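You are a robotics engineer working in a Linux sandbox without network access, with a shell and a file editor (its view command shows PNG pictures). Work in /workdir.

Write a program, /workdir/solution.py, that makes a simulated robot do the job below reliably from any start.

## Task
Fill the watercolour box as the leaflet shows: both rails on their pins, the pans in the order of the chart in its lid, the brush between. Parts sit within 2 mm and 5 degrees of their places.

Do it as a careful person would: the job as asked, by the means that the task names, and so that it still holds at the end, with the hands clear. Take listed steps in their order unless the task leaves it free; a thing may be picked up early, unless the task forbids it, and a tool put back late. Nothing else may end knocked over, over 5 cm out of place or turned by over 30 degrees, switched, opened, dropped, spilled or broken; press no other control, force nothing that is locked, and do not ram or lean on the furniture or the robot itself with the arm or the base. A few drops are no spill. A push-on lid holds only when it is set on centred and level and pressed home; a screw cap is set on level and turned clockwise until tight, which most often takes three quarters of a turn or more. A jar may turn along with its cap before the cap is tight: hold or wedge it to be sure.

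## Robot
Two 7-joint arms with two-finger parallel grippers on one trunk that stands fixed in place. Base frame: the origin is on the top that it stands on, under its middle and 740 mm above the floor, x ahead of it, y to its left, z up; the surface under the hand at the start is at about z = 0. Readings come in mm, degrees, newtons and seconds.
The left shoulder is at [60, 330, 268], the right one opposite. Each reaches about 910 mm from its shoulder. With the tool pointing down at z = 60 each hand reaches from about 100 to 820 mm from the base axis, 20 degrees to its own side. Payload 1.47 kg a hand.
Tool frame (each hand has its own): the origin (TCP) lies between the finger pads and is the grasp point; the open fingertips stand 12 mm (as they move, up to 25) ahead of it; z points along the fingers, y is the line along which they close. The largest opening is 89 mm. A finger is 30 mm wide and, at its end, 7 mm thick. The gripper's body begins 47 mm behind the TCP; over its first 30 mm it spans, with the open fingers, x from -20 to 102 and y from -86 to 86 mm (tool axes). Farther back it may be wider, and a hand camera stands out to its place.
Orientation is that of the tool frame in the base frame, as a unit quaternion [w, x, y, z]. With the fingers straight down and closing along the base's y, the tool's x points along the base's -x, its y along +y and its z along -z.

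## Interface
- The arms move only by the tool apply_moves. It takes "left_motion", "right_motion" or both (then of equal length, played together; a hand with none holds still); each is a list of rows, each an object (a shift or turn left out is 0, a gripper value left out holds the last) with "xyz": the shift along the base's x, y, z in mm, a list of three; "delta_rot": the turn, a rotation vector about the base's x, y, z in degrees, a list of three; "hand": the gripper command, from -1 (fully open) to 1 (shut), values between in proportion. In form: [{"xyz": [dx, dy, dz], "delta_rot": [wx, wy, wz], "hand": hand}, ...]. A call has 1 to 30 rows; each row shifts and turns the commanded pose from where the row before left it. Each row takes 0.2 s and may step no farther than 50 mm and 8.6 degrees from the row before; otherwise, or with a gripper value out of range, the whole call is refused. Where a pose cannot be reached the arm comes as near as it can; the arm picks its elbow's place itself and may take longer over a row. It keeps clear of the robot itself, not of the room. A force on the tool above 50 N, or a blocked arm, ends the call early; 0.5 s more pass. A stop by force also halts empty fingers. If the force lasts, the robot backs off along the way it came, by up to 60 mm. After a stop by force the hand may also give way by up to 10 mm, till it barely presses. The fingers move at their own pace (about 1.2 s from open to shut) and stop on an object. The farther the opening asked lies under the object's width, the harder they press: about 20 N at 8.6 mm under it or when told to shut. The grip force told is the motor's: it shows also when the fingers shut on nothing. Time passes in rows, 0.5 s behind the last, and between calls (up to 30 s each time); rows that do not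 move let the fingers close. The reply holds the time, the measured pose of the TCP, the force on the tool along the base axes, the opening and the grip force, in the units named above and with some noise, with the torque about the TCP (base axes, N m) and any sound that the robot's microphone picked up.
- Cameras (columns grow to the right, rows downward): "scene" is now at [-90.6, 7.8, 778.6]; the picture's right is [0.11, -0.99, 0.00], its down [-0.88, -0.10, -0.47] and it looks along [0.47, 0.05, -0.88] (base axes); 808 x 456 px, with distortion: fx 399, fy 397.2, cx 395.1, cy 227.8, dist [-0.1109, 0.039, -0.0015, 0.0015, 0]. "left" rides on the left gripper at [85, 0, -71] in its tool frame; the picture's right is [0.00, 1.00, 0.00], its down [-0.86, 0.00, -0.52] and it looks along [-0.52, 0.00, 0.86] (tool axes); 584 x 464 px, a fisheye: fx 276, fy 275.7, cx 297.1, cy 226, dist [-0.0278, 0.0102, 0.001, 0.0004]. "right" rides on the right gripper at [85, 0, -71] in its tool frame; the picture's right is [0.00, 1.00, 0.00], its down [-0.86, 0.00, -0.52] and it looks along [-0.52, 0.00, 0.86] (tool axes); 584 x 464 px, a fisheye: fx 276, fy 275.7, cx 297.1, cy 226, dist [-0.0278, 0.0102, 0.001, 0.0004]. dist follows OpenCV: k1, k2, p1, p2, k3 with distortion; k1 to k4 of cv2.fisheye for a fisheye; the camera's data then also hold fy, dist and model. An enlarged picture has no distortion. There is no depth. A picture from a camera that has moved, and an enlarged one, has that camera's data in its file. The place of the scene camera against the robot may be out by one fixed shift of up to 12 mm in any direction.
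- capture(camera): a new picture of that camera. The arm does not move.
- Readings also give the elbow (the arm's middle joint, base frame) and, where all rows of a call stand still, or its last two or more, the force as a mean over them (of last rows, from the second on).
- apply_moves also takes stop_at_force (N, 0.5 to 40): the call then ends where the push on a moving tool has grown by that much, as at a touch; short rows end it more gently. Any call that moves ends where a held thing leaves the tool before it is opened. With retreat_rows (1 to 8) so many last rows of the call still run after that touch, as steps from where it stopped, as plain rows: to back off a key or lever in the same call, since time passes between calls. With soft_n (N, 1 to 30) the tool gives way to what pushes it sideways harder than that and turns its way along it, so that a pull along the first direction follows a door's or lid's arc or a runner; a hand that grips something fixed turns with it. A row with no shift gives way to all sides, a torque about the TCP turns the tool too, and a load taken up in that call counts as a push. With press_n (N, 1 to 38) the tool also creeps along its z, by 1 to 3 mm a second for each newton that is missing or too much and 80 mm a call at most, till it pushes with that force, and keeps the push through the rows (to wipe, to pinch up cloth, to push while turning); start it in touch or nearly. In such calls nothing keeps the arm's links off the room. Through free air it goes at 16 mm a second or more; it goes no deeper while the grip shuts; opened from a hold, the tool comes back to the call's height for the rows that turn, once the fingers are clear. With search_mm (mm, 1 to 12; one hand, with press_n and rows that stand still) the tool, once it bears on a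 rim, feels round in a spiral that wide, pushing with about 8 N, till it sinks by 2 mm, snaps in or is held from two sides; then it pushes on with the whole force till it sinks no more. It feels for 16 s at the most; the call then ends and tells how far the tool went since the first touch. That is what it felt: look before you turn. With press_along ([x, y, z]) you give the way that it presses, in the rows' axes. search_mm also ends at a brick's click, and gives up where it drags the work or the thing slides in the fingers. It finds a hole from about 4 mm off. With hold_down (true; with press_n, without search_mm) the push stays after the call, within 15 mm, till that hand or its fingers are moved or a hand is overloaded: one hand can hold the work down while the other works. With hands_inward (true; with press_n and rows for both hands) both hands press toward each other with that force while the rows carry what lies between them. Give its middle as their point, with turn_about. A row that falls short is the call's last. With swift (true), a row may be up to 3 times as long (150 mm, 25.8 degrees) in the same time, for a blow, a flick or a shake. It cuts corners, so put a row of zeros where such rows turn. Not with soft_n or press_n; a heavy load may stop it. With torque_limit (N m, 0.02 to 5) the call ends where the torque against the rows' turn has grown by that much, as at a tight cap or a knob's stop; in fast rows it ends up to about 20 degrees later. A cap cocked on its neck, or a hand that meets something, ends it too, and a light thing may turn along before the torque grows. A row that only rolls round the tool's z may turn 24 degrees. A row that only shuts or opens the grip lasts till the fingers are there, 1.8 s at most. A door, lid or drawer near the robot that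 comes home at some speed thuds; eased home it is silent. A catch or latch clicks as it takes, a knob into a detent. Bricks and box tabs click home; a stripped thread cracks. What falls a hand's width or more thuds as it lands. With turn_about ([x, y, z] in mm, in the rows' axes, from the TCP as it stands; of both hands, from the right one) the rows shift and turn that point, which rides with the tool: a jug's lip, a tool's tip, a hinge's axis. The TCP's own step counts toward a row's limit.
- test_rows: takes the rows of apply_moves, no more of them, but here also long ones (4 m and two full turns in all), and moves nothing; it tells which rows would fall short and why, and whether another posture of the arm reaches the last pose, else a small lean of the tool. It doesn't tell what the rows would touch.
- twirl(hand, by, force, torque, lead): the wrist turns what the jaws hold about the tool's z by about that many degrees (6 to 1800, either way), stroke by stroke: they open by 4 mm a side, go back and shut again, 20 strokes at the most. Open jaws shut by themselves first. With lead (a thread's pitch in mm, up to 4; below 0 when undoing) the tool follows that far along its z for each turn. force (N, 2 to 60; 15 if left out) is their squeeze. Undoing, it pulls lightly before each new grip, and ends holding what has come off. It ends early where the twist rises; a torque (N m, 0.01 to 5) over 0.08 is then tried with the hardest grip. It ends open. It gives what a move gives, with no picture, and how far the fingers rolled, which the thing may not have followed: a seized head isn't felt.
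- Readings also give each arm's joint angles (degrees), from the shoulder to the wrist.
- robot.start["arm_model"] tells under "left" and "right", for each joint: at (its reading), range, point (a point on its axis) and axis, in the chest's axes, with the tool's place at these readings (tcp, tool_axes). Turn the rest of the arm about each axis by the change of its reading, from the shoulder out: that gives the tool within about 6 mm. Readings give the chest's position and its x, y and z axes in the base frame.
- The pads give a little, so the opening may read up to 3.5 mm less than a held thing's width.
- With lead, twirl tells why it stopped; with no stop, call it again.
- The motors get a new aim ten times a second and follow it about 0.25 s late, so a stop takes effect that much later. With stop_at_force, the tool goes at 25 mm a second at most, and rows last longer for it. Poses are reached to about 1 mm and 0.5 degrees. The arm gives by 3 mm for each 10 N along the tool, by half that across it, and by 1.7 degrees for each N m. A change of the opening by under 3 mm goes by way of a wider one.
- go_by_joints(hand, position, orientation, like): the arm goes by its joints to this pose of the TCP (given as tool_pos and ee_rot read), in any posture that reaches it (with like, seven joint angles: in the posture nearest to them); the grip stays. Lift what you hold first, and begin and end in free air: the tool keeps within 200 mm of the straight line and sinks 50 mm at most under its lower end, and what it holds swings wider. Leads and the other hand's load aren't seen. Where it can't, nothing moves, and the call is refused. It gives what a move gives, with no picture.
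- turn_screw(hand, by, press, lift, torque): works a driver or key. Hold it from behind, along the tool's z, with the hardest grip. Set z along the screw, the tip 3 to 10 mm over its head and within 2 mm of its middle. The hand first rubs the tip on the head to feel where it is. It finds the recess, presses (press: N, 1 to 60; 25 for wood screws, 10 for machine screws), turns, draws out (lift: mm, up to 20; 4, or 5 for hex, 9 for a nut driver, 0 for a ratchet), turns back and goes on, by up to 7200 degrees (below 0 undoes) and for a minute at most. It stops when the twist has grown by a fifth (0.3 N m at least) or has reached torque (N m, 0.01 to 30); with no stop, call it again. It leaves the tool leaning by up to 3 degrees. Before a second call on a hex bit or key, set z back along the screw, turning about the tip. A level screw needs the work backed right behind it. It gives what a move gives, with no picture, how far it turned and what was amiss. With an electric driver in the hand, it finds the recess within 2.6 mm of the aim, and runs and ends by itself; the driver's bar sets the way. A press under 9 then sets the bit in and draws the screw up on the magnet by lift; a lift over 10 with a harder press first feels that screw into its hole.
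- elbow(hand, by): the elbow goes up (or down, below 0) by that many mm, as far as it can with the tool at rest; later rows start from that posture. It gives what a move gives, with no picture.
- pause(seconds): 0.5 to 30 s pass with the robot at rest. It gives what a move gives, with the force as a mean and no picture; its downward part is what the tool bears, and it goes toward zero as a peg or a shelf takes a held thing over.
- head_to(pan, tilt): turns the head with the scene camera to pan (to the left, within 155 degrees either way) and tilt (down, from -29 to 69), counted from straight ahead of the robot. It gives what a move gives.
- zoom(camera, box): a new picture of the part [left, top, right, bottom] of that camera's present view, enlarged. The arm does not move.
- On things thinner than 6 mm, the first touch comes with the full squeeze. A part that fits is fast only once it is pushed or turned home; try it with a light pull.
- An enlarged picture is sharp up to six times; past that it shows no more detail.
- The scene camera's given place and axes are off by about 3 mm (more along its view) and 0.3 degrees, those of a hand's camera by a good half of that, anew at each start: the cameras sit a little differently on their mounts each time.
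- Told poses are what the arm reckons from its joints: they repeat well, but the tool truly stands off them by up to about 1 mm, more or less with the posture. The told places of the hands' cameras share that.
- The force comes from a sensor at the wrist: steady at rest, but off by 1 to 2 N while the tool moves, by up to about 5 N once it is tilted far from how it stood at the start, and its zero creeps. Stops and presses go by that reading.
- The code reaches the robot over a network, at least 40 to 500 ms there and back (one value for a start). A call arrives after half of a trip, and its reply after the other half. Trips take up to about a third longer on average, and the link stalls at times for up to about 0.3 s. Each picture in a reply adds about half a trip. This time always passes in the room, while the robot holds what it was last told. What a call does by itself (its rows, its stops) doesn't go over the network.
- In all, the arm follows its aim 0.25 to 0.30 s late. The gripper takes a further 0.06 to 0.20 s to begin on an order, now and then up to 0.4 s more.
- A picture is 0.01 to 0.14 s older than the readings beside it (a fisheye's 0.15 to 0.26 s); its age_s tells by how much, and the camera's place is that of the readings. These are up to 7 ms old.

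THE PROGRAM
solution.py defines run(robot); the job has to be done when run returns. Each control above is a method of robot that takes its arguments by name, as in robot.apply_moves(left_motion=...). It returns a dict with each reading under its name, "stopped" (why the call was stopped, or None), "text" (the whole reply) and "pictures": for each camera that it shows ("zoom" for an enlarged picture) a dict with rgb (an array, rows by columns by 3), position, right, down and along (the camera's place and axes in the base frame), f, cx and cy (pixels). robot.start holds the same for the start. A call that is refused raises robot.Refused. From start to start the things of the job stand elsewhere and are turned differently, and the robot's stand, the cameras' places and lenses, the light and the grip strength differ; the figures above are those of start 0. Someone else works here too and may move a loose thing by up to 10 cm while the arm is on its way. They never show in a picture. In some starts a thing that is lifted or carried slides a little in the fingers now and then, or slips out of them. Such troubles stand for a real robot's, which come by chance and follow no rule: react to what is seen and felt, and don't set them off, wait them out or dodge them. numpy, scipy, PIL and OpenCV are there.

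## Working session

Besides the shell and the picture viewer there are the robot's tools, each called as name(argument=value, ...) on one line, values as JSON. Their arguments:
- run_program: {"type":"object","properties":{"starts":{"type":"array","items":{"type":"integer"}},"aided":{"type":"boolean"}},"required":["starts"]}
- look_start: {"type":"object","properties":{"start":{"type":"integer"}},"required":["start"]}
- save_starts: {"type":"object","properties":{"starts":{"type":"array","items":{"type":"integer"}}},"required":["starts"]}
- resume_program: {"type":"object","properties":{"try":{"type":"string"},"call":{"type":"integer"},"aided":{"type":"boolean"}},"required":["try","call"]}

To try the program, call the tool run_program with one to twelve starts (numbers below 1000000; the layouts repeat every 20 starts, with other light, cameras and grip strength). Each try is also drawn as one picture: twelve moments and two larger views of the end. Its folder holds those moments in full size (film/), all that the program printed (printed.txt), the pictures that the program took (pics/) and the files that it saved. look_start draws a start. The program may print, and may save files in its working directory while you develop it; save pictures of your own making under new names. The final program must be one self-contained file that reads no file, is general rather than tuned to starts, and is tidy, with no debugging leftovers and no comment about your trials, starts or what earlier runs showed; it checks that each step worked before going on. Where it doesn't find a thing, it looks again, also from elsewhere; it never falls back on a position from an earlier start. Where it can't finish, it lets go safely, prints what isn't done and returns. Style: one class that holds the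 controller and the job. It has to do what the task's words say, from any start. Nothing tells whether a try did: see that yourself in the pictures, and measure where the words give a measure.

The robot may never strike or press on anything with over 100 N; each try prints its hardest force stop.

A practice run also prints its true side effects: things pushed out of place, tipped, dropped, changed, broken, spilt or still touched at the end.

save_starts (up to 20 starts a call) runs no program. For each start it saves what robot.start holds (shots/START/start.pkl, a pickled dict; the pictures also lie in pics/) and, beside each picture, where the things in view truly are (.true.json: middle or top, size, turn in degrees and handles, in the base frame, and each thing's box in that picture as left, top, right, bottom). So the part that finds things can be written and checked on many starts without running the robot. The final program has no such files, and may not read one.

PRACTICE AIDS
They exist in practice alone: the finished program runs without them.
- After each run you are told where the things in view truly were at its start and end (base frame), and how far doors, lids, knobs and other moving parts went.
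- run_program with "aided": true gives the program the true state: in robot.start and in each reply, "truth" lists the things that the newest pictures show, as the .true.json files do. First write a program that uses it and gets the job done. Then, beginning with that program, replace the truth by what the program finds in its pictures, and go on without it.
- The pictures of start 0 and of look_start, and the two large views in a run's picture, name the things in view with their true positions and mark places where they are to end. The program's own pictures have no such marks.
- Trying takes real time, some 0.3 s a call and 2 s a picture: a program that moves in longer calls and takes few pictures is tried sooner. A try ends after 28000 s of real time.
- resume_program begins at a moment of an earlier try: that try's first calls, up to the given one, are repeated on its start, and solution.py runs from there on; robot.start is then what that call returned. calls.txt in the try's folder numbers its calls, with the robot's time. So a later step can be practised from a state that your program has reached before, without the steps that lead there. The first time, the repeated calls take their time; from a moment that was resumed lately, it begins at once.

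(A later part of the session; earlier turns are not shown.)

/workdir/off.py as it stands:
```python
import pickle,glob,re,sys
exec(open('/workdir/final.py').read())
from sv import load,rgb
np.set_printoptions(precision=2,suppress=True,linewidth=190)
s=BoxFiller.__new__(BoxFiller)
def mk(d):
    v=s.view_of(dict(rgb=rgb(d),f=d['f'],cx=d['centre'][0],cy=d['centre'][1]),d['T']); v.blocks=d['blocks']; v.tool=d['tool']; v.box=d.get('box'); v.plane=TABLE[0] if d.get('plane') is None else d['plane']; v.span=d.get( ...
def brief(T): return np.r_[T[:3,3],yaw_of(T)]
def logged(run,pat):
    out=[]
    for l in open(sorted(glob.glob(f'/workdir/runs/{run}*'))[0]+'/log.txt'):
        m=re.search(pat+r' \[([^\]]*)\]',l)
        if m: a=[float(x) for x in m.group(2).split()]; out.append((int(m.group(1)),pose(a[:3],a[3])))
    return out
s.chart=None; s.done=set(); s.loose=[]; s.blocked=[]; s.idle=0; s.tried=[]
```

```bash
cd /workdir && sed -n 900,1181p solution.py
```

```text
        spot = max(spots, key=lambda at: min(gap(at + cover * (1, 1, 0), blocks), 45) - 0.03 * norm(at - T[:3, 3]))
        return pose((*(spot - T[:3, 3])[:2], -lowest(kind, T))) @ T

    def direct(self, step, kind, part):
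        """The ways to take a part straight to its place."""
        width, obstacles = 2 * kind.high[1], self.obstacles(kind, part)
        for flip, yaw, play in product(range(0, 360, kind.period), (0, 180), (kind.play, kind.slack)):
            turned, grip = part @ pose(yaw=flip), pose(step.offset * EX, yaw) @ self.hold(width, 0, kind.tips)
            cost = yaw / 30 + 20 * (play < kind.play) + self.risk([turned @ grip], width, play, obstacles)[0]
            yield dict(part=turned, goal=self.box @ step.place, grip=grip, width=width, play=play, final=True,
                       cost=cost)

    def best_grip(self, kind, part, laid, goal, lean, obstacles):
        """The cost, grip and play that suit a lean of the tool best, or None if no such grip is firm.

        laid is the part's pose in a level frame in which the fingers close along y.
        """
        length, width, height = np.ptp(corners(*block(kind, laid)), axis=0)
        section = list(product(np.arange(0.5 - length / 2, length / 2), [0], np.arange(0.5, height)))
        at = np.array(list(product(np.linspace(-1, 1, 15) * min(length / 2 + 12, 45), np.arange(1, height + 8, 1.5))))
        holds = np.array([self.hold(width, *place, lean) for place in at])
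        q = np.array([apply(inv(T), section) for T in holds])
        area = np.sum((np.abs(q[..., 0]) < 14) & (q[..., 2] < fingertip(width) - 1.2), 1)
        firm = area > kind.area
        if not firm.any():
            return None
        grips = inv(laid) @ holds[firm]
        costs = ((1500 + 200 * self.idle) / np.minimum(area[firm], 150) + np.abs(at[firm, 0]) / 6
                 + self.risk(goal @ grips, width, kind.slack, [(pose(), *TABLE[1:])]) / 2)
        plays = (kind.play, kind.slack)
        costs = np.array([costs + 20 * (play < kind.play) + self.risk(part @ grips, width, play, obstacles)
                          for play in plays])
        j, k = np.unravel_index(costs.argmin(), costs.shape)
        return costs[j, k], grips[k], plays[j]

    def detours(self, step, kind, part):
        """The ways to take a part to a free spot.

        A pan that has fallen is tipped toward upright on the way, or else laid with its paint away
        from the robot, where the wrist has room to tip it. A rail may be held by two of its pockets.
        """
        obstacles = self.obstacles(kind, part)
        spot = self.free_spot(step.kind, pose(part[:3, 3], yaw_of(self.box) + 25 * self.idle * (step.kind is PAN)))
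        ways = []
        for turn, (lean, tip) in product(QUARTER_TURNS, LEANS):
            points = corners(*block(kind, turn))
            length, width, height = np.ptp(points, axis=0)
            laid = pose(height / 2 * EZ - points.mean(0)) @ turn
            upright = (pose(pitch=90 * np.sign(tip)) @ laid)[2, 2]
            if (part @ inv(laid))[2, 2] < 0.6 or width > 45 or tip and (upright < laid[2, 2] + 0.5 or length > 25):
                continue
            goal = pose(pitch=tip) @ laid
            goal = raised(goal, -lowest(kind, goal))
            best = self.best_grip(kind, part, laid, goal, lean, obstacles)
            if best:
                ways.append((best[0] + abs(lean) / 3 + 120 * (1 - upright), *best[1:], width, goal))
        if kind is RAIL:
            for grip in (pose(yaw=yaw) @ self.hold(POCKET_GRIP, 0, 4) for yaw in (90, -90)):
                cost = 120 + self.risk([part @ grip], POCKET_GRIP, 12, obstacles)[0]
                ways.append((cost, grip, 12, POCKET_GRIP, pose()))
        for (cost, grip, play, width, goal), spin in product(ways, range(0, 360, 90 if step.kind is PAN else 180)):
            goal = spot @ pose(yaw=spin) @ goal
            yield dict(part=part, goal=goal, grip=grip, width=width, play=play, final=False,
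                       cost=cost + 60 - 25 * goal[0, 2])

    @staticmethod
    def route(plan):
        """The tool's poses from above a part to where it is to go. By an arm's foot, it lifts backward."""
        taken = plan.part @ plan.grip
        above, lift = taken @ pose(-55 * EZ), plan.kind.carry - lowest(plan.kind, plan.part)
        way = taken[:3, 2] / taken[2, 2] if norm(np.abs(taken[:2, 3]) - np.abs(plan.hand.shoulder)) < 200 else EZ
        return [raised(above, TRAVEL - above[2, 3]), above, taken, pose(lift * way) @ taken,
                aloft(plan.kind, plan.goal) @ plan.grip, plan.goal @ plan.grip]

    def choose(self, step, kind, parts, limit):
        """The best plan that an arm can follow: into the box if that costs under a limit, else any."""
        plans = []
        for ways, limit in ((self.direct, limit), (self.detours, 700))[kind is FALLEN:]:
            for hand, way in product(self.hands, [way for part in parts for way in ways(step, kind, part)]):
                plan = SimpleNamespace(hand=hand, kind=kind, **way)
                route = self.route(plan)
                points = np.vstack([self.outline(plan.width + plan.play), corners(*block(kind, inv(plan.grip)))])
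                plan.cost += (self.strain(hand, route[:3] + self.arc(hand, route[3], route[4], 4) + route[5:], points)
                              + abs(wrap(yaw_of(route[3]) - yaw_of(route[4]))) / 20
                              + 40 * sum(other is hand and norm(between(T, route[2])) < 20 for other, T in self.tried))
                plans.append(plan)
            plans.sort(key=lambda plan: -plan.cost)
            while plans and plans[-1].cost < limit:
                plan = plans.pop()
                if self.reaches(plan.hand, self.route(plan)):
                    return plan
        raise RuntimeError(f"no hand reaches {step.name}")

    # ---------------------------------------------------------------- handling a part

    def pick(self, plan):
        """Measures a part from close by, grips it and lifts it."""
        hand, kind, part, route = plan.hand, plan.kind, plan.part, self.route(plan)
        self.focus = part
        self.tried.append((hand, route[2]))
        self.move(hand, route[0])
        self.grip(hand, plan.width + plan.play)
        for distance, span, turn in ((55, 36 if kind is RAIL else 14, 12), (25, 4, 0)):
            self.move(hand, part @ plan.grip @ pose(-distance * EZ))
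            part = self.match(self.look(hand, corners(*block(kind, part, span + 4))), kind, part, span, turn)
        if abs(part[2, 3] - plan.part[2, 3]) > 2.5:
            raise RuntimeError("the part does not lie as it seemed to")
        if self.descend(hand, part @ plan.grip, (20, 15, 10, 6, 3, 1, 0)) > 1.2:
            half, tip = hand.opening / 2, fingertip(hand.opening)
            self.blocked += [(hand.T @ pose(yaw=yaw), (-15, half + 1, tip), (15, half + 7, tip + 12))
                             for yaw in (0, 180)]
            self.move(hand, hand.aim @ pose(-28 * EZ), step=10)
            raise RuntimeError("the fingers met something on the way down")
        grasp = inv(plan.grip @ pose(between(part @ plan.grip, hand.T)[:3] * (1, 0, 1)))
        self.grip(hand, plan.width - 8.5)
        hand.load = SimpleNamespace(kind=kind, width=plan.width, grasp=grasp, first=grasp)
        self.check_hold(hand)
        self.blocked = []
        self.move(hand, pose((route[3] - route[2])[:3, 3]) @ hand.aim, step=15)

    def carry(self, hand, T, step=25):
        """Brings the hand's load over a pose, at carrying height."""
        self.move(hand, aloft(hand.load.kind, T) @ inv(hand.load.grasp), step)

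    def let_go(self, hand):
        """Opens the fingers a little and draws them back."""
        load, hand.load = hand.load, None
        self.grip(hand, load.width + load.kind.slack)
        self.move(hand, hand.aim @ pose(-28 * EZ), step=10)

    def set_down(self, hand, T):
        """Sets the hand's load down at a pose on the table."""
        self.carry(hand, T)
        self.descend(hand, T @ inv(hand.load.grasp), (24, 18, 14, 11, 8, 6, 4, 2, 0.5))
        self.let_go(hand)

    def check_grasp(self, hand, view):
        """Measures how the load sits in the fingers and takes up a slide. Returns the grasp to aim with."""
        load = hand.load
        seen = self.fit([view], load.kind, view.tool @ load.grasp, (4, 0.3, 4, 0.3, 8, 0.3), 4)
        if seen.share < load.kind.least:
            raise RuntimeError("the part does not show clearly in the fingers")
        slide = between(view.tool @ load.grasp, seen.T) * (1, 0, 1, 0, 1, 0)
        load.grasp = load.grasp @ twist(slide * (np.abs(slide) > 1))
        if (np.abs(between(load.first, load.grasp)[::2]) > (2.5, 4, 6)).any():
            raise RuntimeError("the part has slid too far in the fingers")
        if load.kind is not PAN:
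            return load.grasp
        seen = self.fit([view], PAN, view.tool @ load.grasp, (3, 0.3, 0.1, 0.2, 0.2, 0.3), 2)
        return load.grasp @ pose(between(view.tool @ load.grasp, seen.T)[0] * EX)

    def hover(self, hand, step):
        """Measures a step's place and the load from above, anew if the box has moved. Returns both poses."""
        for _ in range(5):
            self.carry(hand, self.box @ pose(-step.offset * EX) @ VANTAGE)
            before = self.box
            view = self.sight_box(hand)
            place = self.box @ step.place
            if np.abs(between(before, self.box)).max() > 4:
                continue
            if step.kind is PAN:
                self.carry(hand, place @ pose((-16 * np.sign(hand.load.grasp[0, 0]), 0, 0)))
                place, view = self.sight_pocket(hand, step)
            if place is not None:
                return place, self.check_grasp(hand, view)
        self.focus = self.box @ step.place
        raise RuntimeError(f"the place of {step.name} cannot be made out")

    def insert(self, hand, step):
        """Lowers the hand's load into its place and lets go. Returns that place."""
        for miss in ((0, 0), (0, 0), (1.2, 0), (-1.2, 0), (0, 1.2), (0, -1.2)):
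            place, grasp = self.hover(hand, step)
            aim = place @ pose((*miss, 0))
            self.move(hand, aloft(step.kind, aim) @ inv(grasp), step=15)
            if self.descend(hand, aim @ inv(grasp), step.kind.heights) < step.kind.heights[-1] + 1.8:
                self.let_go(hand)
                return place
            self.move(hand, aloft(step.kind, aim) @ inv(grasp), step=15)
        raise RuntimeError(f"{step.name} does not go in")

    @staticmethod
    def lies_at(kind, T, place):
        """Whether a part's pose is that of a place."""
        return any(apart(T, place) < kind.tolerance and norm(between(place, turned)[3:]) < 4
                   and np.abs(corners(*block(kind, turned)) - corners(*block(kind, place)))[:, 2].max() < 2
                   for turned in (T @ pose(yaw=flip) for flip in range(0, 360, kind.period)))

    def sits(self, hand, step, place):
        """Whether the hand's camera shows the part that it has let go in its place."""
        if step.kind is PAN:
            view = self.look(hand, corners(*block(PAN, place, 8)))
        else:
            self.move(hand, pose((self.box @ VANTAGE - place)[:3, 3] * (1, 1, 0)) @ hand.aim)
            view = self.sight_box(hand)
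            place = self.box @ step.place
        tilt = 0.3 if step.kind is BRUSH else 3
        seen = self.fit([view], step.kind, place, (2, 2, 0.2, tilt, tilt, 3), 2.5)
        return seen.share > step.kind.least and self.lies_at(step.kind, seen.T, place)

    def recover(self):
        """Sets down what a hand still holds: on a free spot, or else right below it."""
        focus = self.focus
        for hand, way in product(self.hands, ("aside", "below", "here")):
            if hand.load:
                kind, T = hand.load.kind, hand.T @ hand.load.grasp
                try:
                    if way == "here":
                        self.let_go(hand)
                    else:
                        self.carry(hand, T, step=15)
                        self.set_down(hand, self.free_spot(kind, T) if way == "aside" else raised(T, -lowest(kind, T)))
                except self.troubles as trouble:
                    print(f"While setting down: {trouble}")
        self.focus = focus

    # ---------------------------------------------------------------- the job

    def review(self, view):
        """Opens again the step of each pan or empty rail that the head's view does not show in its place."""
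        for step in [step for step in STEPS if step.name in self.done - self.examined and step.kind is not BRUSH]:
            if step.kind is PAN:
                shown = self.pan_shown(view, step) == step.swatch
            else:
                shown = (any(other.kind is PAN and other.row == step.row and other.name in self.done for other in STEPS)
                         or self.fit([view], RAIL, self.box @ step.place, (2, 2, 0.3, 0.3, 0.3, 2), 2).share > 0.6)
            if not shown:
                print(f"{step.name} does not show in its place")
                self.done.remove(step.name)
                self.focus = self.box @ step.place

    def attempt(self, last):
        """Looks at the table and does the next thing, given how the last try ended. Returns how this one did."""
        view = self.survey()
        for hand in self.hands:
            if not hand.calibrated:
                self.calibrate(hand)
                return "ready"
        if last == "placed":
            self.review(view)
        step = next((step for step in STEPS if step.name not in self.done), None)
        if step is None:
            return "finished"
        kind, parts = self.locate(step, view, wary=last == "trouble")
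        if (self.lies_at(step.kind, parts[0], self.box @ step.place)
                and (kind is not FALLEN or self.pan_shown(view, step) in (None, step.swatch))):
            self.examined.add(step.name)
        else:
            plan = self.choose(step, kind, parts, 700 if last == "moved" else 100)
            self.pick(plan)
            if not plan.final:
                self.set_down(plan.hand, plan.goal)
                return "moved"
            if not self.sits(plan.hand, step, self.insert(plan.hand, step)):
                raise RuntimeError(f"{step.name} does not sit in its place")
        self.done.add(step.name)
        return "placed"

    def work(self):
        """Does the steps in their order, and gives up after twenty tries that bring it no further."""
        self.robot.head_to(pan=0, tilt=62)
        self.head = self.robot.capture(camera="scene")["pictures"]["scene"]
        last, most = "ready", 0
        while last != "finished" and self.idle < 20:
            try:
                last = self.attempt(last)
            except self.troubles as trouble:
                print(f"Trouble: {trouble}")
                last = "trouble"
                self.recover()
            self.idle += 1
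            if len(self.done) > most:
                most, self.idle, self.tried = len(self.done), 0, []
        try:
            self.park()
        except self.troubles as trouble:
            print(f"The arms are not parked: {trouble}")
        missing = [step.name for step in STEPS if step.name not in self.done]
        print("Not done: " + ", ".join(missing) if missing else "The box is filled.")


def run(robot):
    BoxFiller(robot).work()
```

run_program(starts=[100,101,102,103,104,105,106,107,108,109])

```text
start 100: the program ran to its end; ended at 1003 s after 558 calls; force stops 0; side effects: none; picture: runs/038_start100/film.png
truly, at the start (base frame, mm): watercolour box middle [308.0, 77.0, 10.0], turned -101.0 degrees; pan rail middle [435.0, 263.0, 4.0], turned -90.0 degrees; pan rail middle [437.0, -171.0, 4.0], turned -93.0 degrees; yellow paint pan middle [333.0, 311.0, 7.0], turned -85.0 degrees; orange paint pan middle [358.0, -72.0, 7.0], turned -117.0 degrees; red paint pan middle [306.0, -177.0, 7.0], turned -115.0 degrees; pink paint pan middle [167.0, 141.0, 7.0], turned -117.0 degrees; purple paint pan middle [374.0, 262.0, 7.0], turned -176.0 degrees; blue paint pan middle [147.0, 19.0, 7.0], turned -78.0 degrees; teal paint pan middle [210.0, -150.0, 7.0], turned -114.0 degrees; green paint pan middle [305.0, 253.0, 7.0], turned -62.0 degrees; beige paint pan middle [224.0, 227.0, 7.0], turned -97.0 degrees; brown paint pan middle [285.0, -128.0, 7.0], turned -84.0 degrees; grey paint pan middle [280.0, 304.0, 7.0], turned -64.0 degrees; black paint pan middle [377.0, -179.0, 7.0], turned -53.0 degrees; travel brush middle [497.0, 236.0, 17.0], turned -101.0 degrees
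truly, at the end (base frame, mm): watercolour box middle [308.0, 77.0, 10.0], turned -101.0 degrees; pan rail middle [278.0, 82.0, 8.0], turned -101.0 degrees; pan rail middle [338.0, 71.0, 8.0], turned -101.0 degrees; yellow paint pan middle [349.0, 128.0, 14.0], turned -101.0 degrees; orange paint pan middle [344.0, 105.0, 14.0], turned -101.0 degrees; red paint pan middle [340.0, 82.0, 14.0], turned -100.0 degrees; pink paint pan middle [336.0, 59.0, 14.0], turned -101.0 degrees; purple paint pan middle [331.0, 36.0, 14.0], turned -100.0 degrees; blue paint pan middle [328.0, 13.0, 14.0], turned -101.0 degrees; teal paint pan middle [289.0, 139.0, 14.0], turned -101.0 degrees; green paint pan middle [285.0, 116.0, 14.0], turned -101.0 degrees; beige paint pan middle [280.0, 93.0, 14.0], turned -101.0 degrees; brown paint pan middle [276.0, 70.0, 14.0], turned -101.0 degrees; grey paint pan middle [272.0, 47.0, 14.0], turned -101.0 degrees; black paint pan middle [267.0, 24.0, 14.0], turned -101.0 degrees; travel brush middle [309.0, 77.0, 17.0], turned -101.0 degrees
The box is filled.

start 101: the program ran to its end; ended at 1093 s after 715 calls; force stops 0; side effects: none; picture: runs/038_start101/film.png
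truly, at the start (base frame, mm): watercolour box middle [274.0, 62.0, 10.0], turned -89.0 degrees; pan rail middle [432.0, 276.0, 4.0], turned -91.0 degrees; pan rail middle [438.0, -147.0, 4.0], turned -80.0 degrees; yellow paint pan middle [309.0, 276.0, 7.0], turned -82.0 degrees; orange paint pan middle [368.0, -95.0, 7.0], turned -95.0 degrees; red paint pan middle [298.0, -181.0, 7.0], turned -76.0 degrees; pink paint pan middle [142.0, 122.0, 7.0], turned -152.0 degrees; purple paint pan middle [370.0, 268.0, 7.0], turned -99.0 degrees; blue paint pan middle [152.0, -11.0, 7.0], turned -57.0 degrees; teal paint pan middle [142.0, -71.0, 7.0], turned -127.0 degrees; green paint pan middle [361.0, 217.0, 7.0], turned -84.0 degrees; beige paint pan middle [184.0, 225.0, 7.0], turned -82.0 degrees; brown paint pan middle [294.0, -110.0, 7.0], turned -90.0 degrees; grey paint pan middle [120.0, 216.0, 7.0], turned -121.0 degrees; black paint pan middle [236.0, -211.0, 7.0], turned -28.0 degrees; travel brush middle [499.0, 229.0, 17.0], turned -81.0 degrees
truly, at the end (base frame, mm): watercolour box middle [274.0, 62.0, 10.0], turned -89.0 degrees; pan rail middle [244.0, 61.0, 8.0], turned -89.0 degrees; pan rail middle [304.0, 62.0, 8.0], turned -89.0 degrees; yellow paint pan middle [303.0, 121.0, 14.0], turned -89.0 degrees; orange paint pan middle [303.0, 97.0, 14.0], turned -89.0 degrees; red paint pan middle [304.0, 74.0, 14.0], turned -89.0 degrees; pink paint pan middle [305.0, 51.0, 14.0], turned -89.0 degrees; purple paint pan middle [305.0, 27.0, 14.0], turned -89.0 degrees; blue paint pan middle [306.0, 4.0, 14.0], turned -89.0 degrees; teal paint pan middle [243.0, 120.0, 14.0], turned -89.0 degrees; green paint pan middle [244.0, 96.0, 14.0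], turned -89.0 degrees; beige paint pan middle [244.0, 73.0, 14.0], turned -89.0 degrees; brown paint pan middle [244.0, 50.0, 14.0], turned -89.0 degrees; grey paint pan middle [245.0, 26.0, 14.0], turned -89.0 degrees; black paint pan middle [245.0, 3.0, 14.0], turned -89.0 degrees; travel brush middle [274.0, 62.0, 17.0], turned -89.0 degrees
Trouble: a thing is no longer where it was seen
Trouble: the part is not in the fingers
Trouble: the part is not in the fingers
The box is filled.

start 102: the program ran to its end; ended at 1292 s after 694 calls; force stops 0; side effects: none; picture: runs/038_start102/film.png
truly, at the start (base frame, mm): watercolour box middle [267.0, 33.0, 10.0], turned -87.0 degrees; pan rail middle [431.0, 265.0, 4.0], turned -88.0 degrees; pan rail middle [476.0, -165.0, 4.0], turned -91.0 degrees; yellow paint pan middle [318.0, 285.0, 7.0], turned -77.0 degrees; orange paint pan middle [401.0, -116.0, 7.0], turned -109.0 degrees; red paint pan middle [180.0, -178.0, 7.0], turned -94.0 degrees; pink paint pan middle [233.0, 193.0, 7.0], turned -73.0 degrees; purple paint pan middle [371.0, 303.0, 7.0], turned -160.0 degrees; blue paint pan middle [224.0, -116.0, 7.0], turned -90.0 degrees; teal paint pan middle [121.0, -73.0, 7.0], turned -75.0 degrees; green paint pan middle [288.0, 160.0, 7.0], turned -83.0 degrees; beige paint pan middle [311.0, 240.0, 7.0], turned -104.0 degrees; brown paint pan middle [304.0, -127.0, 7.0], turned -101.0 degrees; grey paint pan middle [148.0, 272.0, 7.0], turned -66.0 degrees; black paint pan middle [280.0, -221.0, 7.0], turned -81.0 degrees; travel brush middle [490.0, 280.0, 17.0], turned -95.0 degrees
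truly, at the end (base frame, mm): watercolour box middle [267.0, 33.0, 10.0], turned -87.0 degrees; pan rail middle [298.0, 35.0, 8.0], turned -87.0 degrees; pan rail middle [237.0, 32.0, 8.0], turned -87.0 degrees; yellow paint pan middle [294.0, 93.0, 14.0], turned -87.0 degrees; orange paint pan middle [296.0, 70.0, 14.0], turned -87.0 degrees; red paint pan middle [297.0, 46.0, 14.0], turned -87.0 degrees; pink paint pan middle [299.0, 23.0, 14.0], turned -87.0 degrees; purple paint pan middle [299.0, -1.0, 14.0], turned 93.0 degrees; blue paint pan middle [301.0, -23.0, 14.0], turned -87.0 degrees; teal paint pan middle [234.0, 91.0, 14.0], turned -87.0 degrees; green paint pan middle [235.0, 67.0, 14.0], turned 93.0 degrees; beige paint pan middle [236.0, 44.0, 14.0], turned -87.0 degrees; brown paint pan middle [238.0, 21.0, 14.0], turned -87.0 degrees; grey paint pan middle [239.0, -3.0, 14.0], turned -87.0 degrees; black paint pan middle [241.0, -26.0, 14.0], turned -87.0 degrees; travel brush middle [267.0, 34.0, 17.0], turned -87.0 degrees
Trouble: the part is not in the fingers
Trouble: the part is not in the fingers
The box is filled.

start 103: the program ran to its end; ended at 1245 s after 722 calls; force stops 0; side effects: none; picture: runs/038_start103/film.png
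truly, at the start (base frame, mm): watercolour box middle [276.0, 44.0, 10.0], turned -83.0 degrees; pan rail middle [435.0, 263.0, 4.0], turned -90.0 degrees; pan rail middle [454.0, -144.0, 4.0], turned -108.0 degrees; yellow paint pan middle [321.0, 270.0, 7.0], turned -96.0 degrees; orange paint pan middle [364.0, -97.0, 7.0], turned -92.0 degrees; red paint pan middle [366.0, -205.0, 7.0], turned -85.0 degrees; pink paint pan middle [142.0, 146.0, 7.0], turned -57.0 degrees; purple paint pan middle [301.0, 316.0, 7.0], turned 158.0 degrees; blue paint pan middle [195.0, -113.0, 7.0], turned -95.0 degrees; teal paint pan middle [176.0, -157.0, 7.0], turned 22.0 degrees; green paint pan middle [357.0, 202.0, 7.0], turned -121.0 degrees; beige paint pan middle [276.0, 196.0, 7.0], turned -86.0 degrees; brown paint pan middle [279.0, -129.0, 7.0], turned -83.0 degrees; grey paint pan middle [163.0, 229.0, 7.0], turned -117.0 degrees; black paint pan middle [371.0, -138.0, 7.0], turned -69.0 degrees; travel brush middle [499.0, 248.0, 17.0], turned -85.0 degrees
truly, at the end (base frame, mm): watercolour box middle [277.0, 44.0, 10.0], turned -83.0 degrees; pan rail middle [247.0, 41.0, 8.0], turned -83.0 degrees; pan rail middle [307.0, 47.0, 8.0], turned -83.0 degrees; yellow paint pan middle [299.0, 105.0, 14.0], turned -84.0 degrees; orange paint pan middle [302.0, 82.0, 14.0], turned 97.0 degrees; red paint pan middle [306.0, 59.0, 14.0], turned 97.0 degrees; pink paint pan middle [308.0, 35.0, 14.0], turned -83.0 degrees; purple paint pan middle [310.0, 12.0, 14.0], turned 97.0 degrees; blue paint pan middle [314.0, -11.0, 14.0], turned -83.0 degrees; teal paint pan middle [240.0, 98.0, 14.0], turned -83.0 degrees; green paint pan middle [243.0, 75.0, 14.0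], turned -83.0 degrees; beige paint pan middle [246.0, 52.0, 14.0], turned -83.0 degrees; brown paint pan middle [248.0, 29.0, 14.0], turned -83.0 degrees; grey paint pan middle [251.0, 5.0, 14.0], turned -83.0 degrees; black paint pan middle [254.0, -18.0, 14.0], turned -83.0 degrees; travel brush middle [277.0, 44.0, 17.0], turned -83.0 degrees
Trouble: a thing is no longer where it was seen
Trouble: the part is not in the fingers
Trouble: the part is not in the fingers
The box is filled.

start 104: the program ran to its end; ended at 842 s after 558 calls; force stops 0; side effects: none; picture: runs/038_start104/film.png
truly, at the start (base frame, mm): watercolour box middle [243.0, 40.0, 10.0], turned -68.0 degrees; pan rail middle [435.0, 263.0, 4.0], turned -90.0 degrees; pan rail middle [453.0, -100.0, 4.0], turned -105.0 degrees; yellow paint pan middle [283.0, 284.0, 7.0], turned -99.0 degrees; orange paint pan middle [365.0, -113.0, 7.0], turned -103.0 degrees; red paint pan middle [276.0, -153.0, 7.0], turned -77.0 degrees; pink paint pan middle [238.0, 228.0, 7.0], turned -103.0 degrees; purple paint pan middle [316.0, 328.0, 7.0], turned -101.0 degrees; blue paint pan middle [171.0, -122.0, 7.0], turned -79.0 degrees; teal paint pan middle [204.0, -180.0, 7.0], turned -27.0 degrees; green paint pan middle [347.0, 265.0, 7.0], turned -104.0 degrees; beige paint pan middle [300.0, 221.0, 7.0], turned -83.0 degrees; brown paint pan middle [245.0, -110.0, 7.0], turned -105.0 degrees; grey paint pan middle [229.0, 186.0, 7.0], turned -96.0 degrees; black paint pan middle [350.0, -197.0, 7.0], turned -118.0 degrees; travel brush middle [489.0, 279.0, 17.0], turned -90.0 degrees
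truly, at the end (base frame, mm): watercolour box middle [243.0, 40.0, 10.0], turned -68.0 degrees; pan rail middle [215.0, 28.0, 8.0], turned -68.0 degrees; pan rail middle [271.0, 51.0, 8.0], turned -68.0 degrees; yellow paint pan middle [249.0, 105.0, 14.0], turned -68.0 degrees; orange paint pan middle [258.0, 83.0, 14.0], turned -68.0 degrees; red paint pan middle [267.0, 62.0, 14.0], turned -68.0 degrees; pink paint pan middle [275.0, 40.0, 14.0], turned -68.0 degrees; purple paint pan middle [285.0, 18.0, 14.0], turned -68.0 degrees; blue paint pan middle [293.0, -3.0, 14.0], turned -68.0 degrees; teal paint pan middle [192.0, 82.0, 14.0], turned -68.0 degrees; green paint pan middle [202.0, 60.0, 14.0], turned 112.0 degrees; beige paint pan middle [211.0, 39.0, 14.0], turned -67.0 degrees; brown paint pan middle [220.0, 17.0, 14.0], turned -68.0 degrees; grey paint pan middle [229.0, -5.0, 14.0], turned 112.0 degrees; black paint pan middle [238.0, -26.0, 14.0], turned -67.0 degrees; travel brush middle [243.0, 39.0, 17.0], turned -68.0 degrees
The box is filled.

start 105: the program ran to its end; ended at 911 s after 595 calls; force stops 0; side effects: none; picture: runs/038_start105/film.png
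truly, at the start (base frame, mm): watercolour box middle [247.0, 24.0, 10.0], turned -88.0 degrees; pan rail middle [439.0, 259.0, 4.0], turned -87.0 degrees; pan rail middle [444.0, -174.0, 4.0], turned -88.0 degrees; yellow paint pan middle [280.0, 317.0, 7.0], turned -86.0 degrees; orange paint pan middle [371.0, -98.0, 7.0], turned -93.0 degrees; red paint pan middle [280.0, -139.0, 7.0], turned -92.0 degrees; pink paint pan middle [160.0, 177.0, 7.0], turned -125.0 degrees; purple paint pan middle [326.0, 262.0, 7.0], turned -61.0 degrees; blue paint pan middle [142.0, 15.0, 7.0], turned -86.0 degrees; teal paint pan middle [191.0, -112.0, 7.0], turned -78.0 degrees; green paint pan middle [360.0, 196.0, 7.0], turned -137.0 degrees; beige paint pan middle [254.0, 220.0, 7.0], turned -118.0 degrees; brown paint pan middle [296.0, -100.0, 7.0], turned -93.0 degrees; grey paint pan middle [99.0, 218.0, 7.0], turned -124.0 degrees; black paint pan middle [379.0, -139.0, 7.0], turned -79.0 degrees; travel brush middle [497.0, 244.0, 17.0], turned -83.0 degrees
truly, at the end (base frame, mm): watercolour box middle [315.0, 59.0, 10.0], turned -100.0 degrees; pan rail middle [285.0, 64.0, 8.0], turned -100.0 degrees; pan rail middle [345.0, 54.0, 8.0], turned -100.0 degrees; yellow paint pan middle [355.0, 112.0, 14.0], turned -100.0 degrees; orange paint pan middle [351.0, 88.0, 14.0], turned 80.0 degrees; red paint pan middle [348.0, 66.0, 14.0], turned -100.0 degrees; pink paint pan middle [344.0, 43.0, 14.0], turned -100.0 degrees; purple paint pan middle [340.0, 19.0, 14.0], turned -100.0 degrees; blue paint pan middle [336.0, -4.0, 14.0], turned -100.0 degrees; teal paint pan middle [295.0, 121.0, 14.0], turned -100.0 degrees; green paint pan middle [291.0, 98.0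, 14.0], turned 80.0 degrees; beige paint pan middle [287.0, 75.0, 14.0], turned -100.0 degrees; brown paint pan middle [283.0, 52.0, 14.0], turned -100.0 degrees; grey paint pan middle [279.0, 29.0, 14.0], turned -100.0 degrees; black paint pan middle [275.0, 6.0, 14.0], turned -100.0 degrees; travel brush middle [316.0, 59.0, 17.0], turned -100.0 degrees
The box is filled.

start 106: the program ran to its end; ended at 987 s after 636 calls; force stops 0; side effects: none; picture: runs/038_start106/film.png
truly, at the start (base frame, mm): watercolour box middle [288.0, 54.0, 10.0], turned -95.0 degrees; pan rail middle [420.0, 280.0, 4.0], turned -94.0 degrees; pan rail middle [442.0, -173.0, 4.0], turned -83.0 degrees; yellow paint pan middle [164.0, 200.0, 7.0], turned 140.0 degrees; orange paint pan middle [379.0, -98.0, 7.0], turned 152.0 degrees; red paint pan middle [177.0, -158.0, 7.0], turned -92.0 degrees; pink paint pan middle [145.0, 90.0, 7.0], turned -34.0 degrees; purple paint pan middle [298.0, 267.0, 7.0], turned -57.0 degrees; blue paint pan middle [209.0, -82.0, 7.0], turned -31.0 degrees; teal paint pan middle [298.0, -149.0, 7.0], turned -105.0 degrees; green paint pan middle [355.0, 240.0, 7.0], turned -97.0 degrees; beige paint pan middle [233.0, 222.0, 7.0], turned -88.0 degrees; brown paint pan middle [322.0, -87.0, 7.0], turned -108.0 degrees; grey paint pan middle [175.0, 275.0, 7.0], turned -130.0 degrees; black paint pan middle [279.0, -209.0, 7.0], turned -125.0 degrees; travel brush middle [496.0, 230.0, 17.0], turned -92.0 degrees
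truly, at the end (base frame, mm): watercolour box middle [287.0, 54.0, 10.0], turned -95.0 degrees; pan rail middle [257.0, 57.0, 8.0], turned -95.0 degrees; pan rail middle [317.0, 51.0, 8.0], turned -95.0 degrees; yellow paint pan middle [322.0, 109.0, 14.0], turned -95.0 degrees; orange paint pan middle [321.0, 85.0, 14.0], turned 85.0 degrees; red paint pan middle [318.0, 62.0, 14.0], turned 85.0 degrees; pink paint pan middle [316.0, 39.0, 14.0], turned -95.0 degrees; purple paint pan middle [314.0, 15.0, 14.0], turned 85.0 degrees; blue paint pan middle [312.0, -7.0, 14.0], turned -95.0 degrees; teal paint pan middle [262.0, 115.0, 14.0], turned -95.0 degrees; green paint pan middle [260.0, 91.0, 14.0], turned -95.0 degrees; beige paint pan middle [258.0, 69.0, 14.0], turned -95.0 degrees; brown paint pan middle [256.0, 45.0, 14.0], turned -95.0 degrees; grey paint pan middle [254.0, 21.0, 14.0], turned -95.0 degrees; black paint pan middle [252.0, -2.0, 14.0], turned -95.0 degrees; travel brush middle [288.0, 54.0, 17.0], turned -95.0 degrees
The box is filled.

start 107: the program ran to its end; ended at 1020 s after 626 calls; force stops 0; side effects: none; picture: runs/038_start107/film.png
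truly, at the start (base frame, mm): watercolour box middle [275.0, 69.0, 10.0], turned -96.0 degrees; pan rail middle [435.0, 263.0, 4.0], turned -90.0 degrees; pan rail middle [473.0, -165.0, 4.0], turned -100.0 degrees; yellow paint pan middle [276.0, 278.0, 7.0], turned -77.0 degrees; orange paint pan middle [388.0, -135.0, 7.0], turned -100.0 degrees; red paint pan middle [286.0, -208.0, 7.0], turned -85.0 degrees; pink paint pan middle [202.0, 234.0, 7.0], turned 87.0 degrees; purple paint pan middle [339.0, 321.0, 7.0], turned -105.0 degrees; blue paint pan middle [146.0, 9.0, 7.0], turned -69.0 degrees; teal paint pan middle [269.0, -142.0, 7.0], turned -94.0 degrees; green paint pan middle [365.0, 240.0, 7.0], turned -97.0 degrees; beige paint pan middle [285.0, 230.0, 7.0], turned -128.0 degrees; brown paint pan middle [271.0, -77.0, 7.0], turned -97.0 degrees; grey paint pan middle [126.0, 268.0, 7.0], turned -55.0 degrees; black paint pan middle [397.0, -196.0, 7.0], turned 124.0 degrees; travel brush middle [490.0, 288.0, 17.0], turned -89.0 degrees
truly, at the end (base frame, mm): watercolour box middle [275.0, 69.0, 10.0], turned -96.0 degrees; pan rail middle [305.0, 67.0, 8.0], turned -96.0 degrees; pan rail middle [245.0, 73.0, 8.0], turned -96.0 degrees; yellow paint pan middle [312.0, 125.0, 14.0], turned -96.0 degrees; orange paint pan middle [309.0, 101.0, 14.0], turned -96.0 degrees; red paint pan middle [306.0, 78.0, 14.0], turned -97.0 degrees; pink paint pan middle [304.0, 55.0, 14.0], turned 84.0 degrees; purple paint pan middle [301.0, 31.0, 14.0], turned -96.0 degrees; blue paint pan middle [299.0, 9.0, 14.0], turned -96.0 degrees; teal paint pan middle [252.0, 131.0, 14.0], turned -96.0 degrees; green paint pan middle [249.0, 108.0, 14.0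], turned 84.0 degrees; beige paint pan middle [247.0, 85.0, 14.0], turned -96.0 degrees; brown paint pan middle [244.0, 62.0, 14.0], turned -96.0 degrees; grey paint pan middle [241.0, 38.0, 14.0], turned -96.0 degrees; black paint pan middle [239.0, 15.0, 14.0], turned 84.0 degrees; travel brush middle [275.0, 70.0, 17.0], turned -97.0 degrees
Trouble: the part is not in the fingers
The box is filled.

start 108: the program ran to its end; ended at 860 s after 560 calls; force stops 0; side effects: none; picture: runs/038_start108/film.png
truly, at the start (base frame, mm): watercolour box middle [303.0, 69.0, 10.0], turned -93.0 degrees; pan rail middle [418.0, 261.0, 4.0], turned -92.0 degrees; pan rail middle [416.0, -161.0, 4.0], turned -89.0 degrees; yellow paint pan middle [289.0, 261.0, 7.0], turned -108.0 degrees; orange paint pan middle [355.0, -92.0, 7.0], turned -40.0 degrees; red paint pan middle [279.0, -206.0, 7.0], turned -70.0 degrees; pink paint pan middle [120.0, 100.0, 7.0], turned -94.0 degrees; purple paint pan middle [353.0, 288.0, 7.0], turned -110.0 degrees; blue paint pan middle [291.0, -56.0, 7.0], turned -83.0 degrees; teal paint pan middle [174.0, -103.0, 7.0], turned 152.0 degrees; green paint pan middle [354.0, 229.0, 7.0], turned -62.0 degrees; beige paint pan middle [250.0, 219.0, 7.0], turned -100.0 degrees; brown paint pan middle [268.0, -120.0, 7.0], turned -102.0 degrees; grey paint pan middle [176.0, 175.0, 7.0], turned 172.0 degrees; black paint pan middle [344.0, -147.0, 7.0], turned -97.0 degrees; travel brush middle [504.0, 296.0, 17.0], turned -91.0 degrees
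truly, at the end (base frame, mm): watercolour box middle [303.0, 70.0, 10.0], turned -93.0 degrees; pan rail middle [273.0, 71.0, 8.0], turned -93.0 degrees; pan rail middle [333.0, 68.0, 8.0], turned -93.0 degrees; yellow paint pan middle [336.0, 127.0, 14.0], turned -93.0 degrees; orange paint pan middle [335.0, 103.0, 14.0], turned 87.0 degrees; red paint pan middle [334.0, 80.0, 14.0], turned -93.0 degrees; pink paint pan middle [333.0, 57.0, 14.0], turned -93.0 degrees; purple paint pan middle [331.0, 33.0, 14.0], turned 87.0 degrees; blue paint pan middle [330.0, 10.0, 14.0], turned -93.0 degrees; teal paint pan middle [275.0, 130.0, 14.0], turned 87.0 degrees; green paint pan middle [274.0, 106.0, 14.0], turned -93.0 degrees; beige paint pan middle [273.0, 83.0, 14.0], turned -93.0 degrees; brown paint pan middle [272.0, 60.0, 14.0], turned -93.0 degrees; grey paint pan middle [271.0, 36.0, 14.0], turned 87.0 degrees; black paint pan middle [270.0, 13.0, 14.0], turned -93.0 degrees; travel brush middle [303.0, 69.0, 17.0], turned -92.0 degrees
The box is filled.

start 109: the program ran to its end; ended at 941 s after 618 calls; force stops 0; side effects: none; picture: runs/038_start109/film.png
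truly, at the start (base frame, mm): watercolour box middle [263.0, 35.0, 10.0], turned -86.0 degrees; pan rail middle [420.0, 270.0, 4.0], turned -93.0 degrees; pan rail middle [440.0, -169.0, 4.0], turned -86.0 degrees; yellow paint pan middle [296.0, 289.0, 7.0], turned -78.0 degrees; orange paint pan middle [370.0, -98.0, 7.0], turned -158.0 degrees; red paint pan middle [297.0, -173.0, 7.0], turned -75.0 degrees; pink paint pan middle [229.0, 181.0, 7.0], turned -145.0 degrees; purple paint pan middle [348.0, 310.0, 7.0], turned -93.0 degrees; blue paint pan middle [126.0, -18.0, 7.0], turned -77.0 degrees; teal paint pan middle [355.0, -213.0, 7.0], turned 59.0 degrees; green paint pan middle [347.0, 255.0, 7.0], turned -91.0 degrees; beige paint pan middle [348.0, 182.0, 7.0], turned -111.0 degrees; brown paint pan middle [282.0, -97.0, 7.0], turned -103.0 degrees; grey paint pan middle [118.0, 206.0, 7.0], turned -72.0 degrees; black paint pan middle [267.0, -216.0, 7.0], turned -92.0 degrees; travel brush middle [497.0, 317.0, 17.0], turned -93.0 degrees
truly, at the end (base frame, mm): watercolour box middle [263.0, 35.0, 10.0], turned -86.0 degrees; pan rail middle [234.0, 33.0, 8.0], turned -86.0 degrees; pan rail middle [293.0, 37.0, 8.0], turned -86.0 degrees; yellow paint pan middle [289.0, 95.0, 14.0], turned -86.0 degrees; orange paint pan middle [290.0, 72.0, 14.0], turned -86.0 degrees; red paint pan middle [292.0, 49.0, 14.0], turned -86.0 degrees; pink paint pan middle [294.0, 25.0, 14.0], turned 94.0 degrees; purple paint pan middle [295.0, 1.0, 14.0], turned -87.0 degrees; blue paint pan middle [297.0, -21.0, 14.0], turned -86.0 degrees; teal paint pan middle [230.0, 91.0, 14.0], turned 94.0 degrees; green paint pan middle [231.0, 68.0, 14.0],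 turned -86.0 degrees; beige paint pan middle [233.0, 44.0, 14.0], turned -86.0 degrees; brown paint pan middle [234.0, 21.0, 14.0], turned -86.0 degrees; grey paint pan middle [236.0, -3.0, 14.0], turned -86.0 degrees; black paint pan middle [238.0, -26.0, 14.0], turned -86.0 degrees; travel brush middle [264.0, 35.0, 17.0], turned -86.0 degrees
Trouble: a thing is no longer where it was seen
The box is filled.
```

```bash
cd /workdir && cat fin2.py; ls runs/038_start105 runs/038_start105/film; cat runs/038_start105/printed.txt | head; sed -n 1,5p runs/038_start105/calls.txt
```

```text
from off import *
def one(run):
    V=load(run); n,T=logged(run,r'match v(\d+) box')[-1]; v=mk(V[n]); own=v.blocks[:7]; s.box=flat(T); s.done={st.name for st in STEPS}
    box=s.fit([altered(v,blocks=own+s.seated(RAIL,PAN,margin=2))],BOX,s.box,(3,3,1,.2,.2,3),2).T; O=[]
    for st in STEPS[2:14]:
        P=box@st.place; f=s.best_fit([altered(v,blocks=own)],PAN,[P@pose((x,0,0)) for x in (-1,0,1)],(2,2,.05,.1,.1,2),2)
        O.append(between(P,f.T)[[0,1,5]] if f.share>.9 and f.count>20 else [np.nan]*3)
    O=np.array(O); return f'{run} n {np.isfinite(O[:,0]).sum()} rows {np.nanmean(O[:6,:2],0)} {np.nanmean(O[6:,:2],0)} max {np.nanmax(np.hypot(O[:,0],O[:,1])):.2f} yaw {np.nanmax(np.abs(O[:,2])):.1f}'
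for d in sorted(glob.glob('runs/03[35]*')): print(one(d.split('/')[-1]))
runs/038_start105:
calls.txt
film
film.png
pics
printed.txt
solution.py

runs/038_start105/film:
00_0s.png
01_36s.png
02_74s.png
03_104s.png
04_150s.png
05_211s.png
06_296s.png
07_414s.png
08_575s.png
09_672s.png
10_787s.png
11_911s.png
The box is filled.
1 1.1 s head_to
2 1.2 s capture
3 5.7 s apply_moves
4 7.1 s go_by_joints
5 12.1 s apply_moves
```

View /workdir/runs/038_start105/film.png

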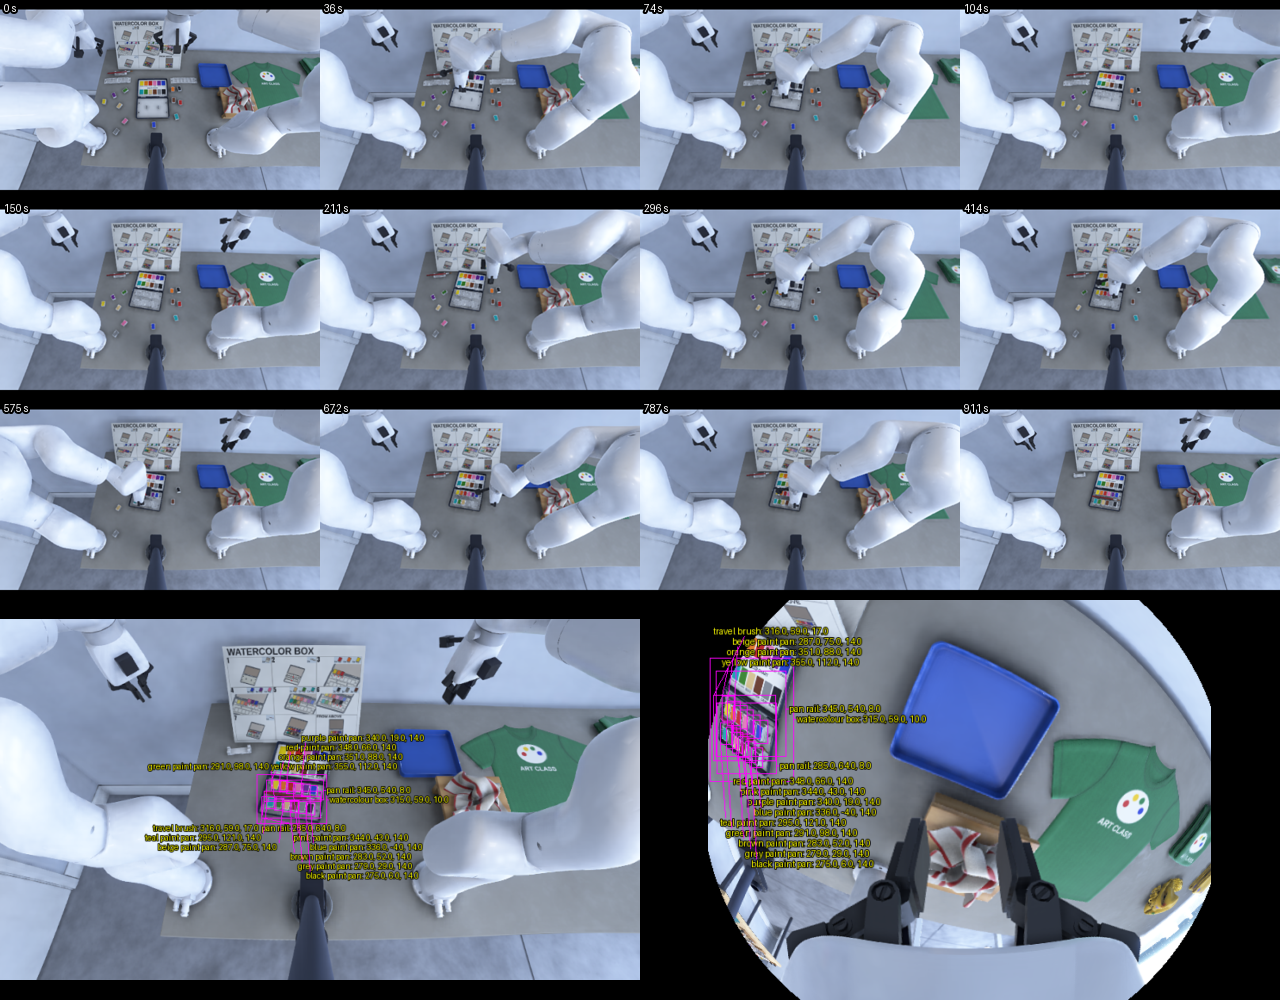

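```bash
cd /workdir && cat > t38.py <<'E'
import numpy as np
D={
100:[(308,77,-101),(278,82),(338,71),(349,128),(344,105),(340,82),(336,59),(331,36),(328,13),(289,139),(285,116),(280,93),(276,70),(272,47),(267,24),(309,77)],
101:[(274,62,-89),(244,61),(304,62),(303,121),(303,97),(304,74),(305,51),(305,27),(306,4),(243,120),(244,96),(244,73),(244,50),(245,26),(245,3),(274,62)],
102:[(267,33,-87),(237,32),(298,35),(294,93),(296,70),(297,46),(299,23),(299,-1),(301,-23),(234,91),(235,67),(236,44),(238,21),(239,-3),(241,-26),(267,34)],
103:[(277,44,-83),(247,41),(307,47),(299,105),(302,82),(306,59),(308,35),(310,12),(314,-11),(240,98),(243,75),(246,52),(248,29),(251,5),(254,-18),(277,44)],
104:[(243,40,-68),(215,28),(271,51),(249,105),(258,83),(267,62),(275,40),(285,18),(293,-3),(192,82),(202,60),(211,39),(220,17),(229,-5),(238,-26),(243,39)],
105:[(315,59,-100),(285,64),(345,54),(355,112),(351,88),(348,66),(344,43),(340,19),(336,-4),(295,121),(291,98),(287,75),(283,52),(279,29),(275,6),(316,59)],
106:[(287,54,-95),(257,57),(317,51),(322,109),(321,85),(318,62),(316,39),(314,15),(312,-7),(262,115),(260,91),(258,69),(256,45),(254,21),(252,-2),(288,54)],
107:[(275,69,-96),(245,73),(305,67),(312,125),(309,101),(306,78),(304,55),(301,31),(299,9),(252,131),(249,108),(247,85),(244,62),(241,38),(239,15),(275,70)],
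108:[(303,70,-93),(273,71),(333,68),(336,127),(335,103),(334,80),(333,57),(331,33),(330,10),(275,130),(274,106),(273,83),(272,60),(271,36),(270,13),(303,69)],
109:[(263,35,-86),(234,33),(293,37),(289,95),(290,72),(292,49),(294,25),(295,1),(297,-21),(230,91),(231,68),(233,44),(234,21),(236,-3),(238,-26),(264,35)]}
P=np.array([(0,-30.5),(0,30.5)]+[((k-2.5)*23.4,y) for y in (30.5,-30.5) for k in range(6)]+[(0,0)])
for s,d in D.items():
    x,y,a=d[0]; a=np.radians(a); R=np.array([[np.cos(a),-np.sin(a)],[np.sin(a),np.cos(a)]])
    q=(np.array(d[1:])-(x,y))@R-P; e=np.linalg.norm(q,axis=1)
    print(s,'max %.2f at %d'%(e.max(),e.argmax()),'mean',q.mean(0).round(2),'rows',q[2:8].mean(0).round(2),q[8:14].mean(0).round(2),'brush',q[-1].round(2))
E
python3 t38.py; ls runs/038_start100/pics | tail -5
python3 - <<'E'
import glob,cv2,numpy as np
ims=[]
for s in range(100,110):
    f=sorted(glob.glob(f'/workdir/runs/038_start{s}/pics/*zoom*.png'))
    print(s,len(f),f[-2:])
E
```

```text
100 max 1.51 at 12 mean [0.83 0.3 ] rows [0.66 0.19] [1.28 0.36] brush [-0.19  0.98]
101 max 1.24 at 9 mean [0.2 0.2] rows [ 0.2  -0.17] [0.15 0.66] brush [0. 0.]
102 max 1.73 at 13 mean [-0.51  0.43] rows [-0.06  0.21] [-0.9   0.67] brush [-1.    0.05]
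103 max 1.78 at 6 mean [ 0.31 -0.24] rows [ 0.62 -0.85] [0.15 0.26] brush [0. 0.]
104 max 1.53 at 12 mean [ 0.69 -0.06] rows [ 0.51 -0.33] [0.92 0.29] brush [ 0.93 -0.37]
105 max 1.29 at 5 mean [0.14 0.36] rows [-0.4   0.57] [0.78 0.17] brush [-0.17  0.98]
106 max 1.42 at 3 mean [0.39 0.17] rows [ 0.86 -0.14] [0.12 0.4 ] brush [-0.09  1.  ]
107 max 1.62 at 10 mean [-0.88  0.11] rows [-0.67 -0.24] [-1.04  0.56] brush [-0.99 -0.1 ]
108 max 1.00 at 14 mean [ 0.27 -0.12] rows [ 0.09 -0.29] [ 0.26 -0.03] brush [1.   0.05]
109 max 1.52 at 8 mean [0.29 0.31] rows [ 0.25 -0.61] [0.45 1.06] brush [0.07 1.  ]
597_zoom.png
609_zoom.json
609_zoom.png
613_zoom.json
613_zoom.png
100 94 ['/workdir/runs/038_start100/pics/609_zoom.png', '/workdir/runs/038_start100/pics/613_zoom.png']
101 119 ['/workdir/runs/038_start101/pics/766_zoom.png', '/workdir/runs/038_start101/pics/770_zoom.png']
102 113 ['/workdir/runs/038_start102/pics/750_zoom.png', '/workdir/runs/038_start102/pics/754_zoom.png']
103 119 ['/workdir/runs/038_start103/pics/776_zoom.png', '/workdir/runs/038_start103/pics/780_zoom.png']
104 94 ['/workdir/runs/038_start104/pics/606_zoom.png', '/workdir/runs/038_start104/pics/611_zoom.png']
105 97 ['/workdir/runs/038_start105/pics/644_zoom.png', '/workdir/runs/038_start105/pics/648_zoom.png']
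106 100 ['/workdir/runs/038_start106/pics/687_zoom.png', '/workdir/runs/038_start106/pics/692_zoom.png']
107 103 ['/workdir/runs/038_start107/pics/677_zoom.png', '/workdir/runs/038_start107/pics/681_zoom.png']
108 94 ['/workdir/runs/038_start108/pics/608_zoom.png', '/workdir/runs/038_start108/pics/612_zoom.png']
109 103 ['/workdir/runs/038_start109/pics/668_zoom.png', '/workdir/runs/038_start109/pics/672_zoom.png']
```

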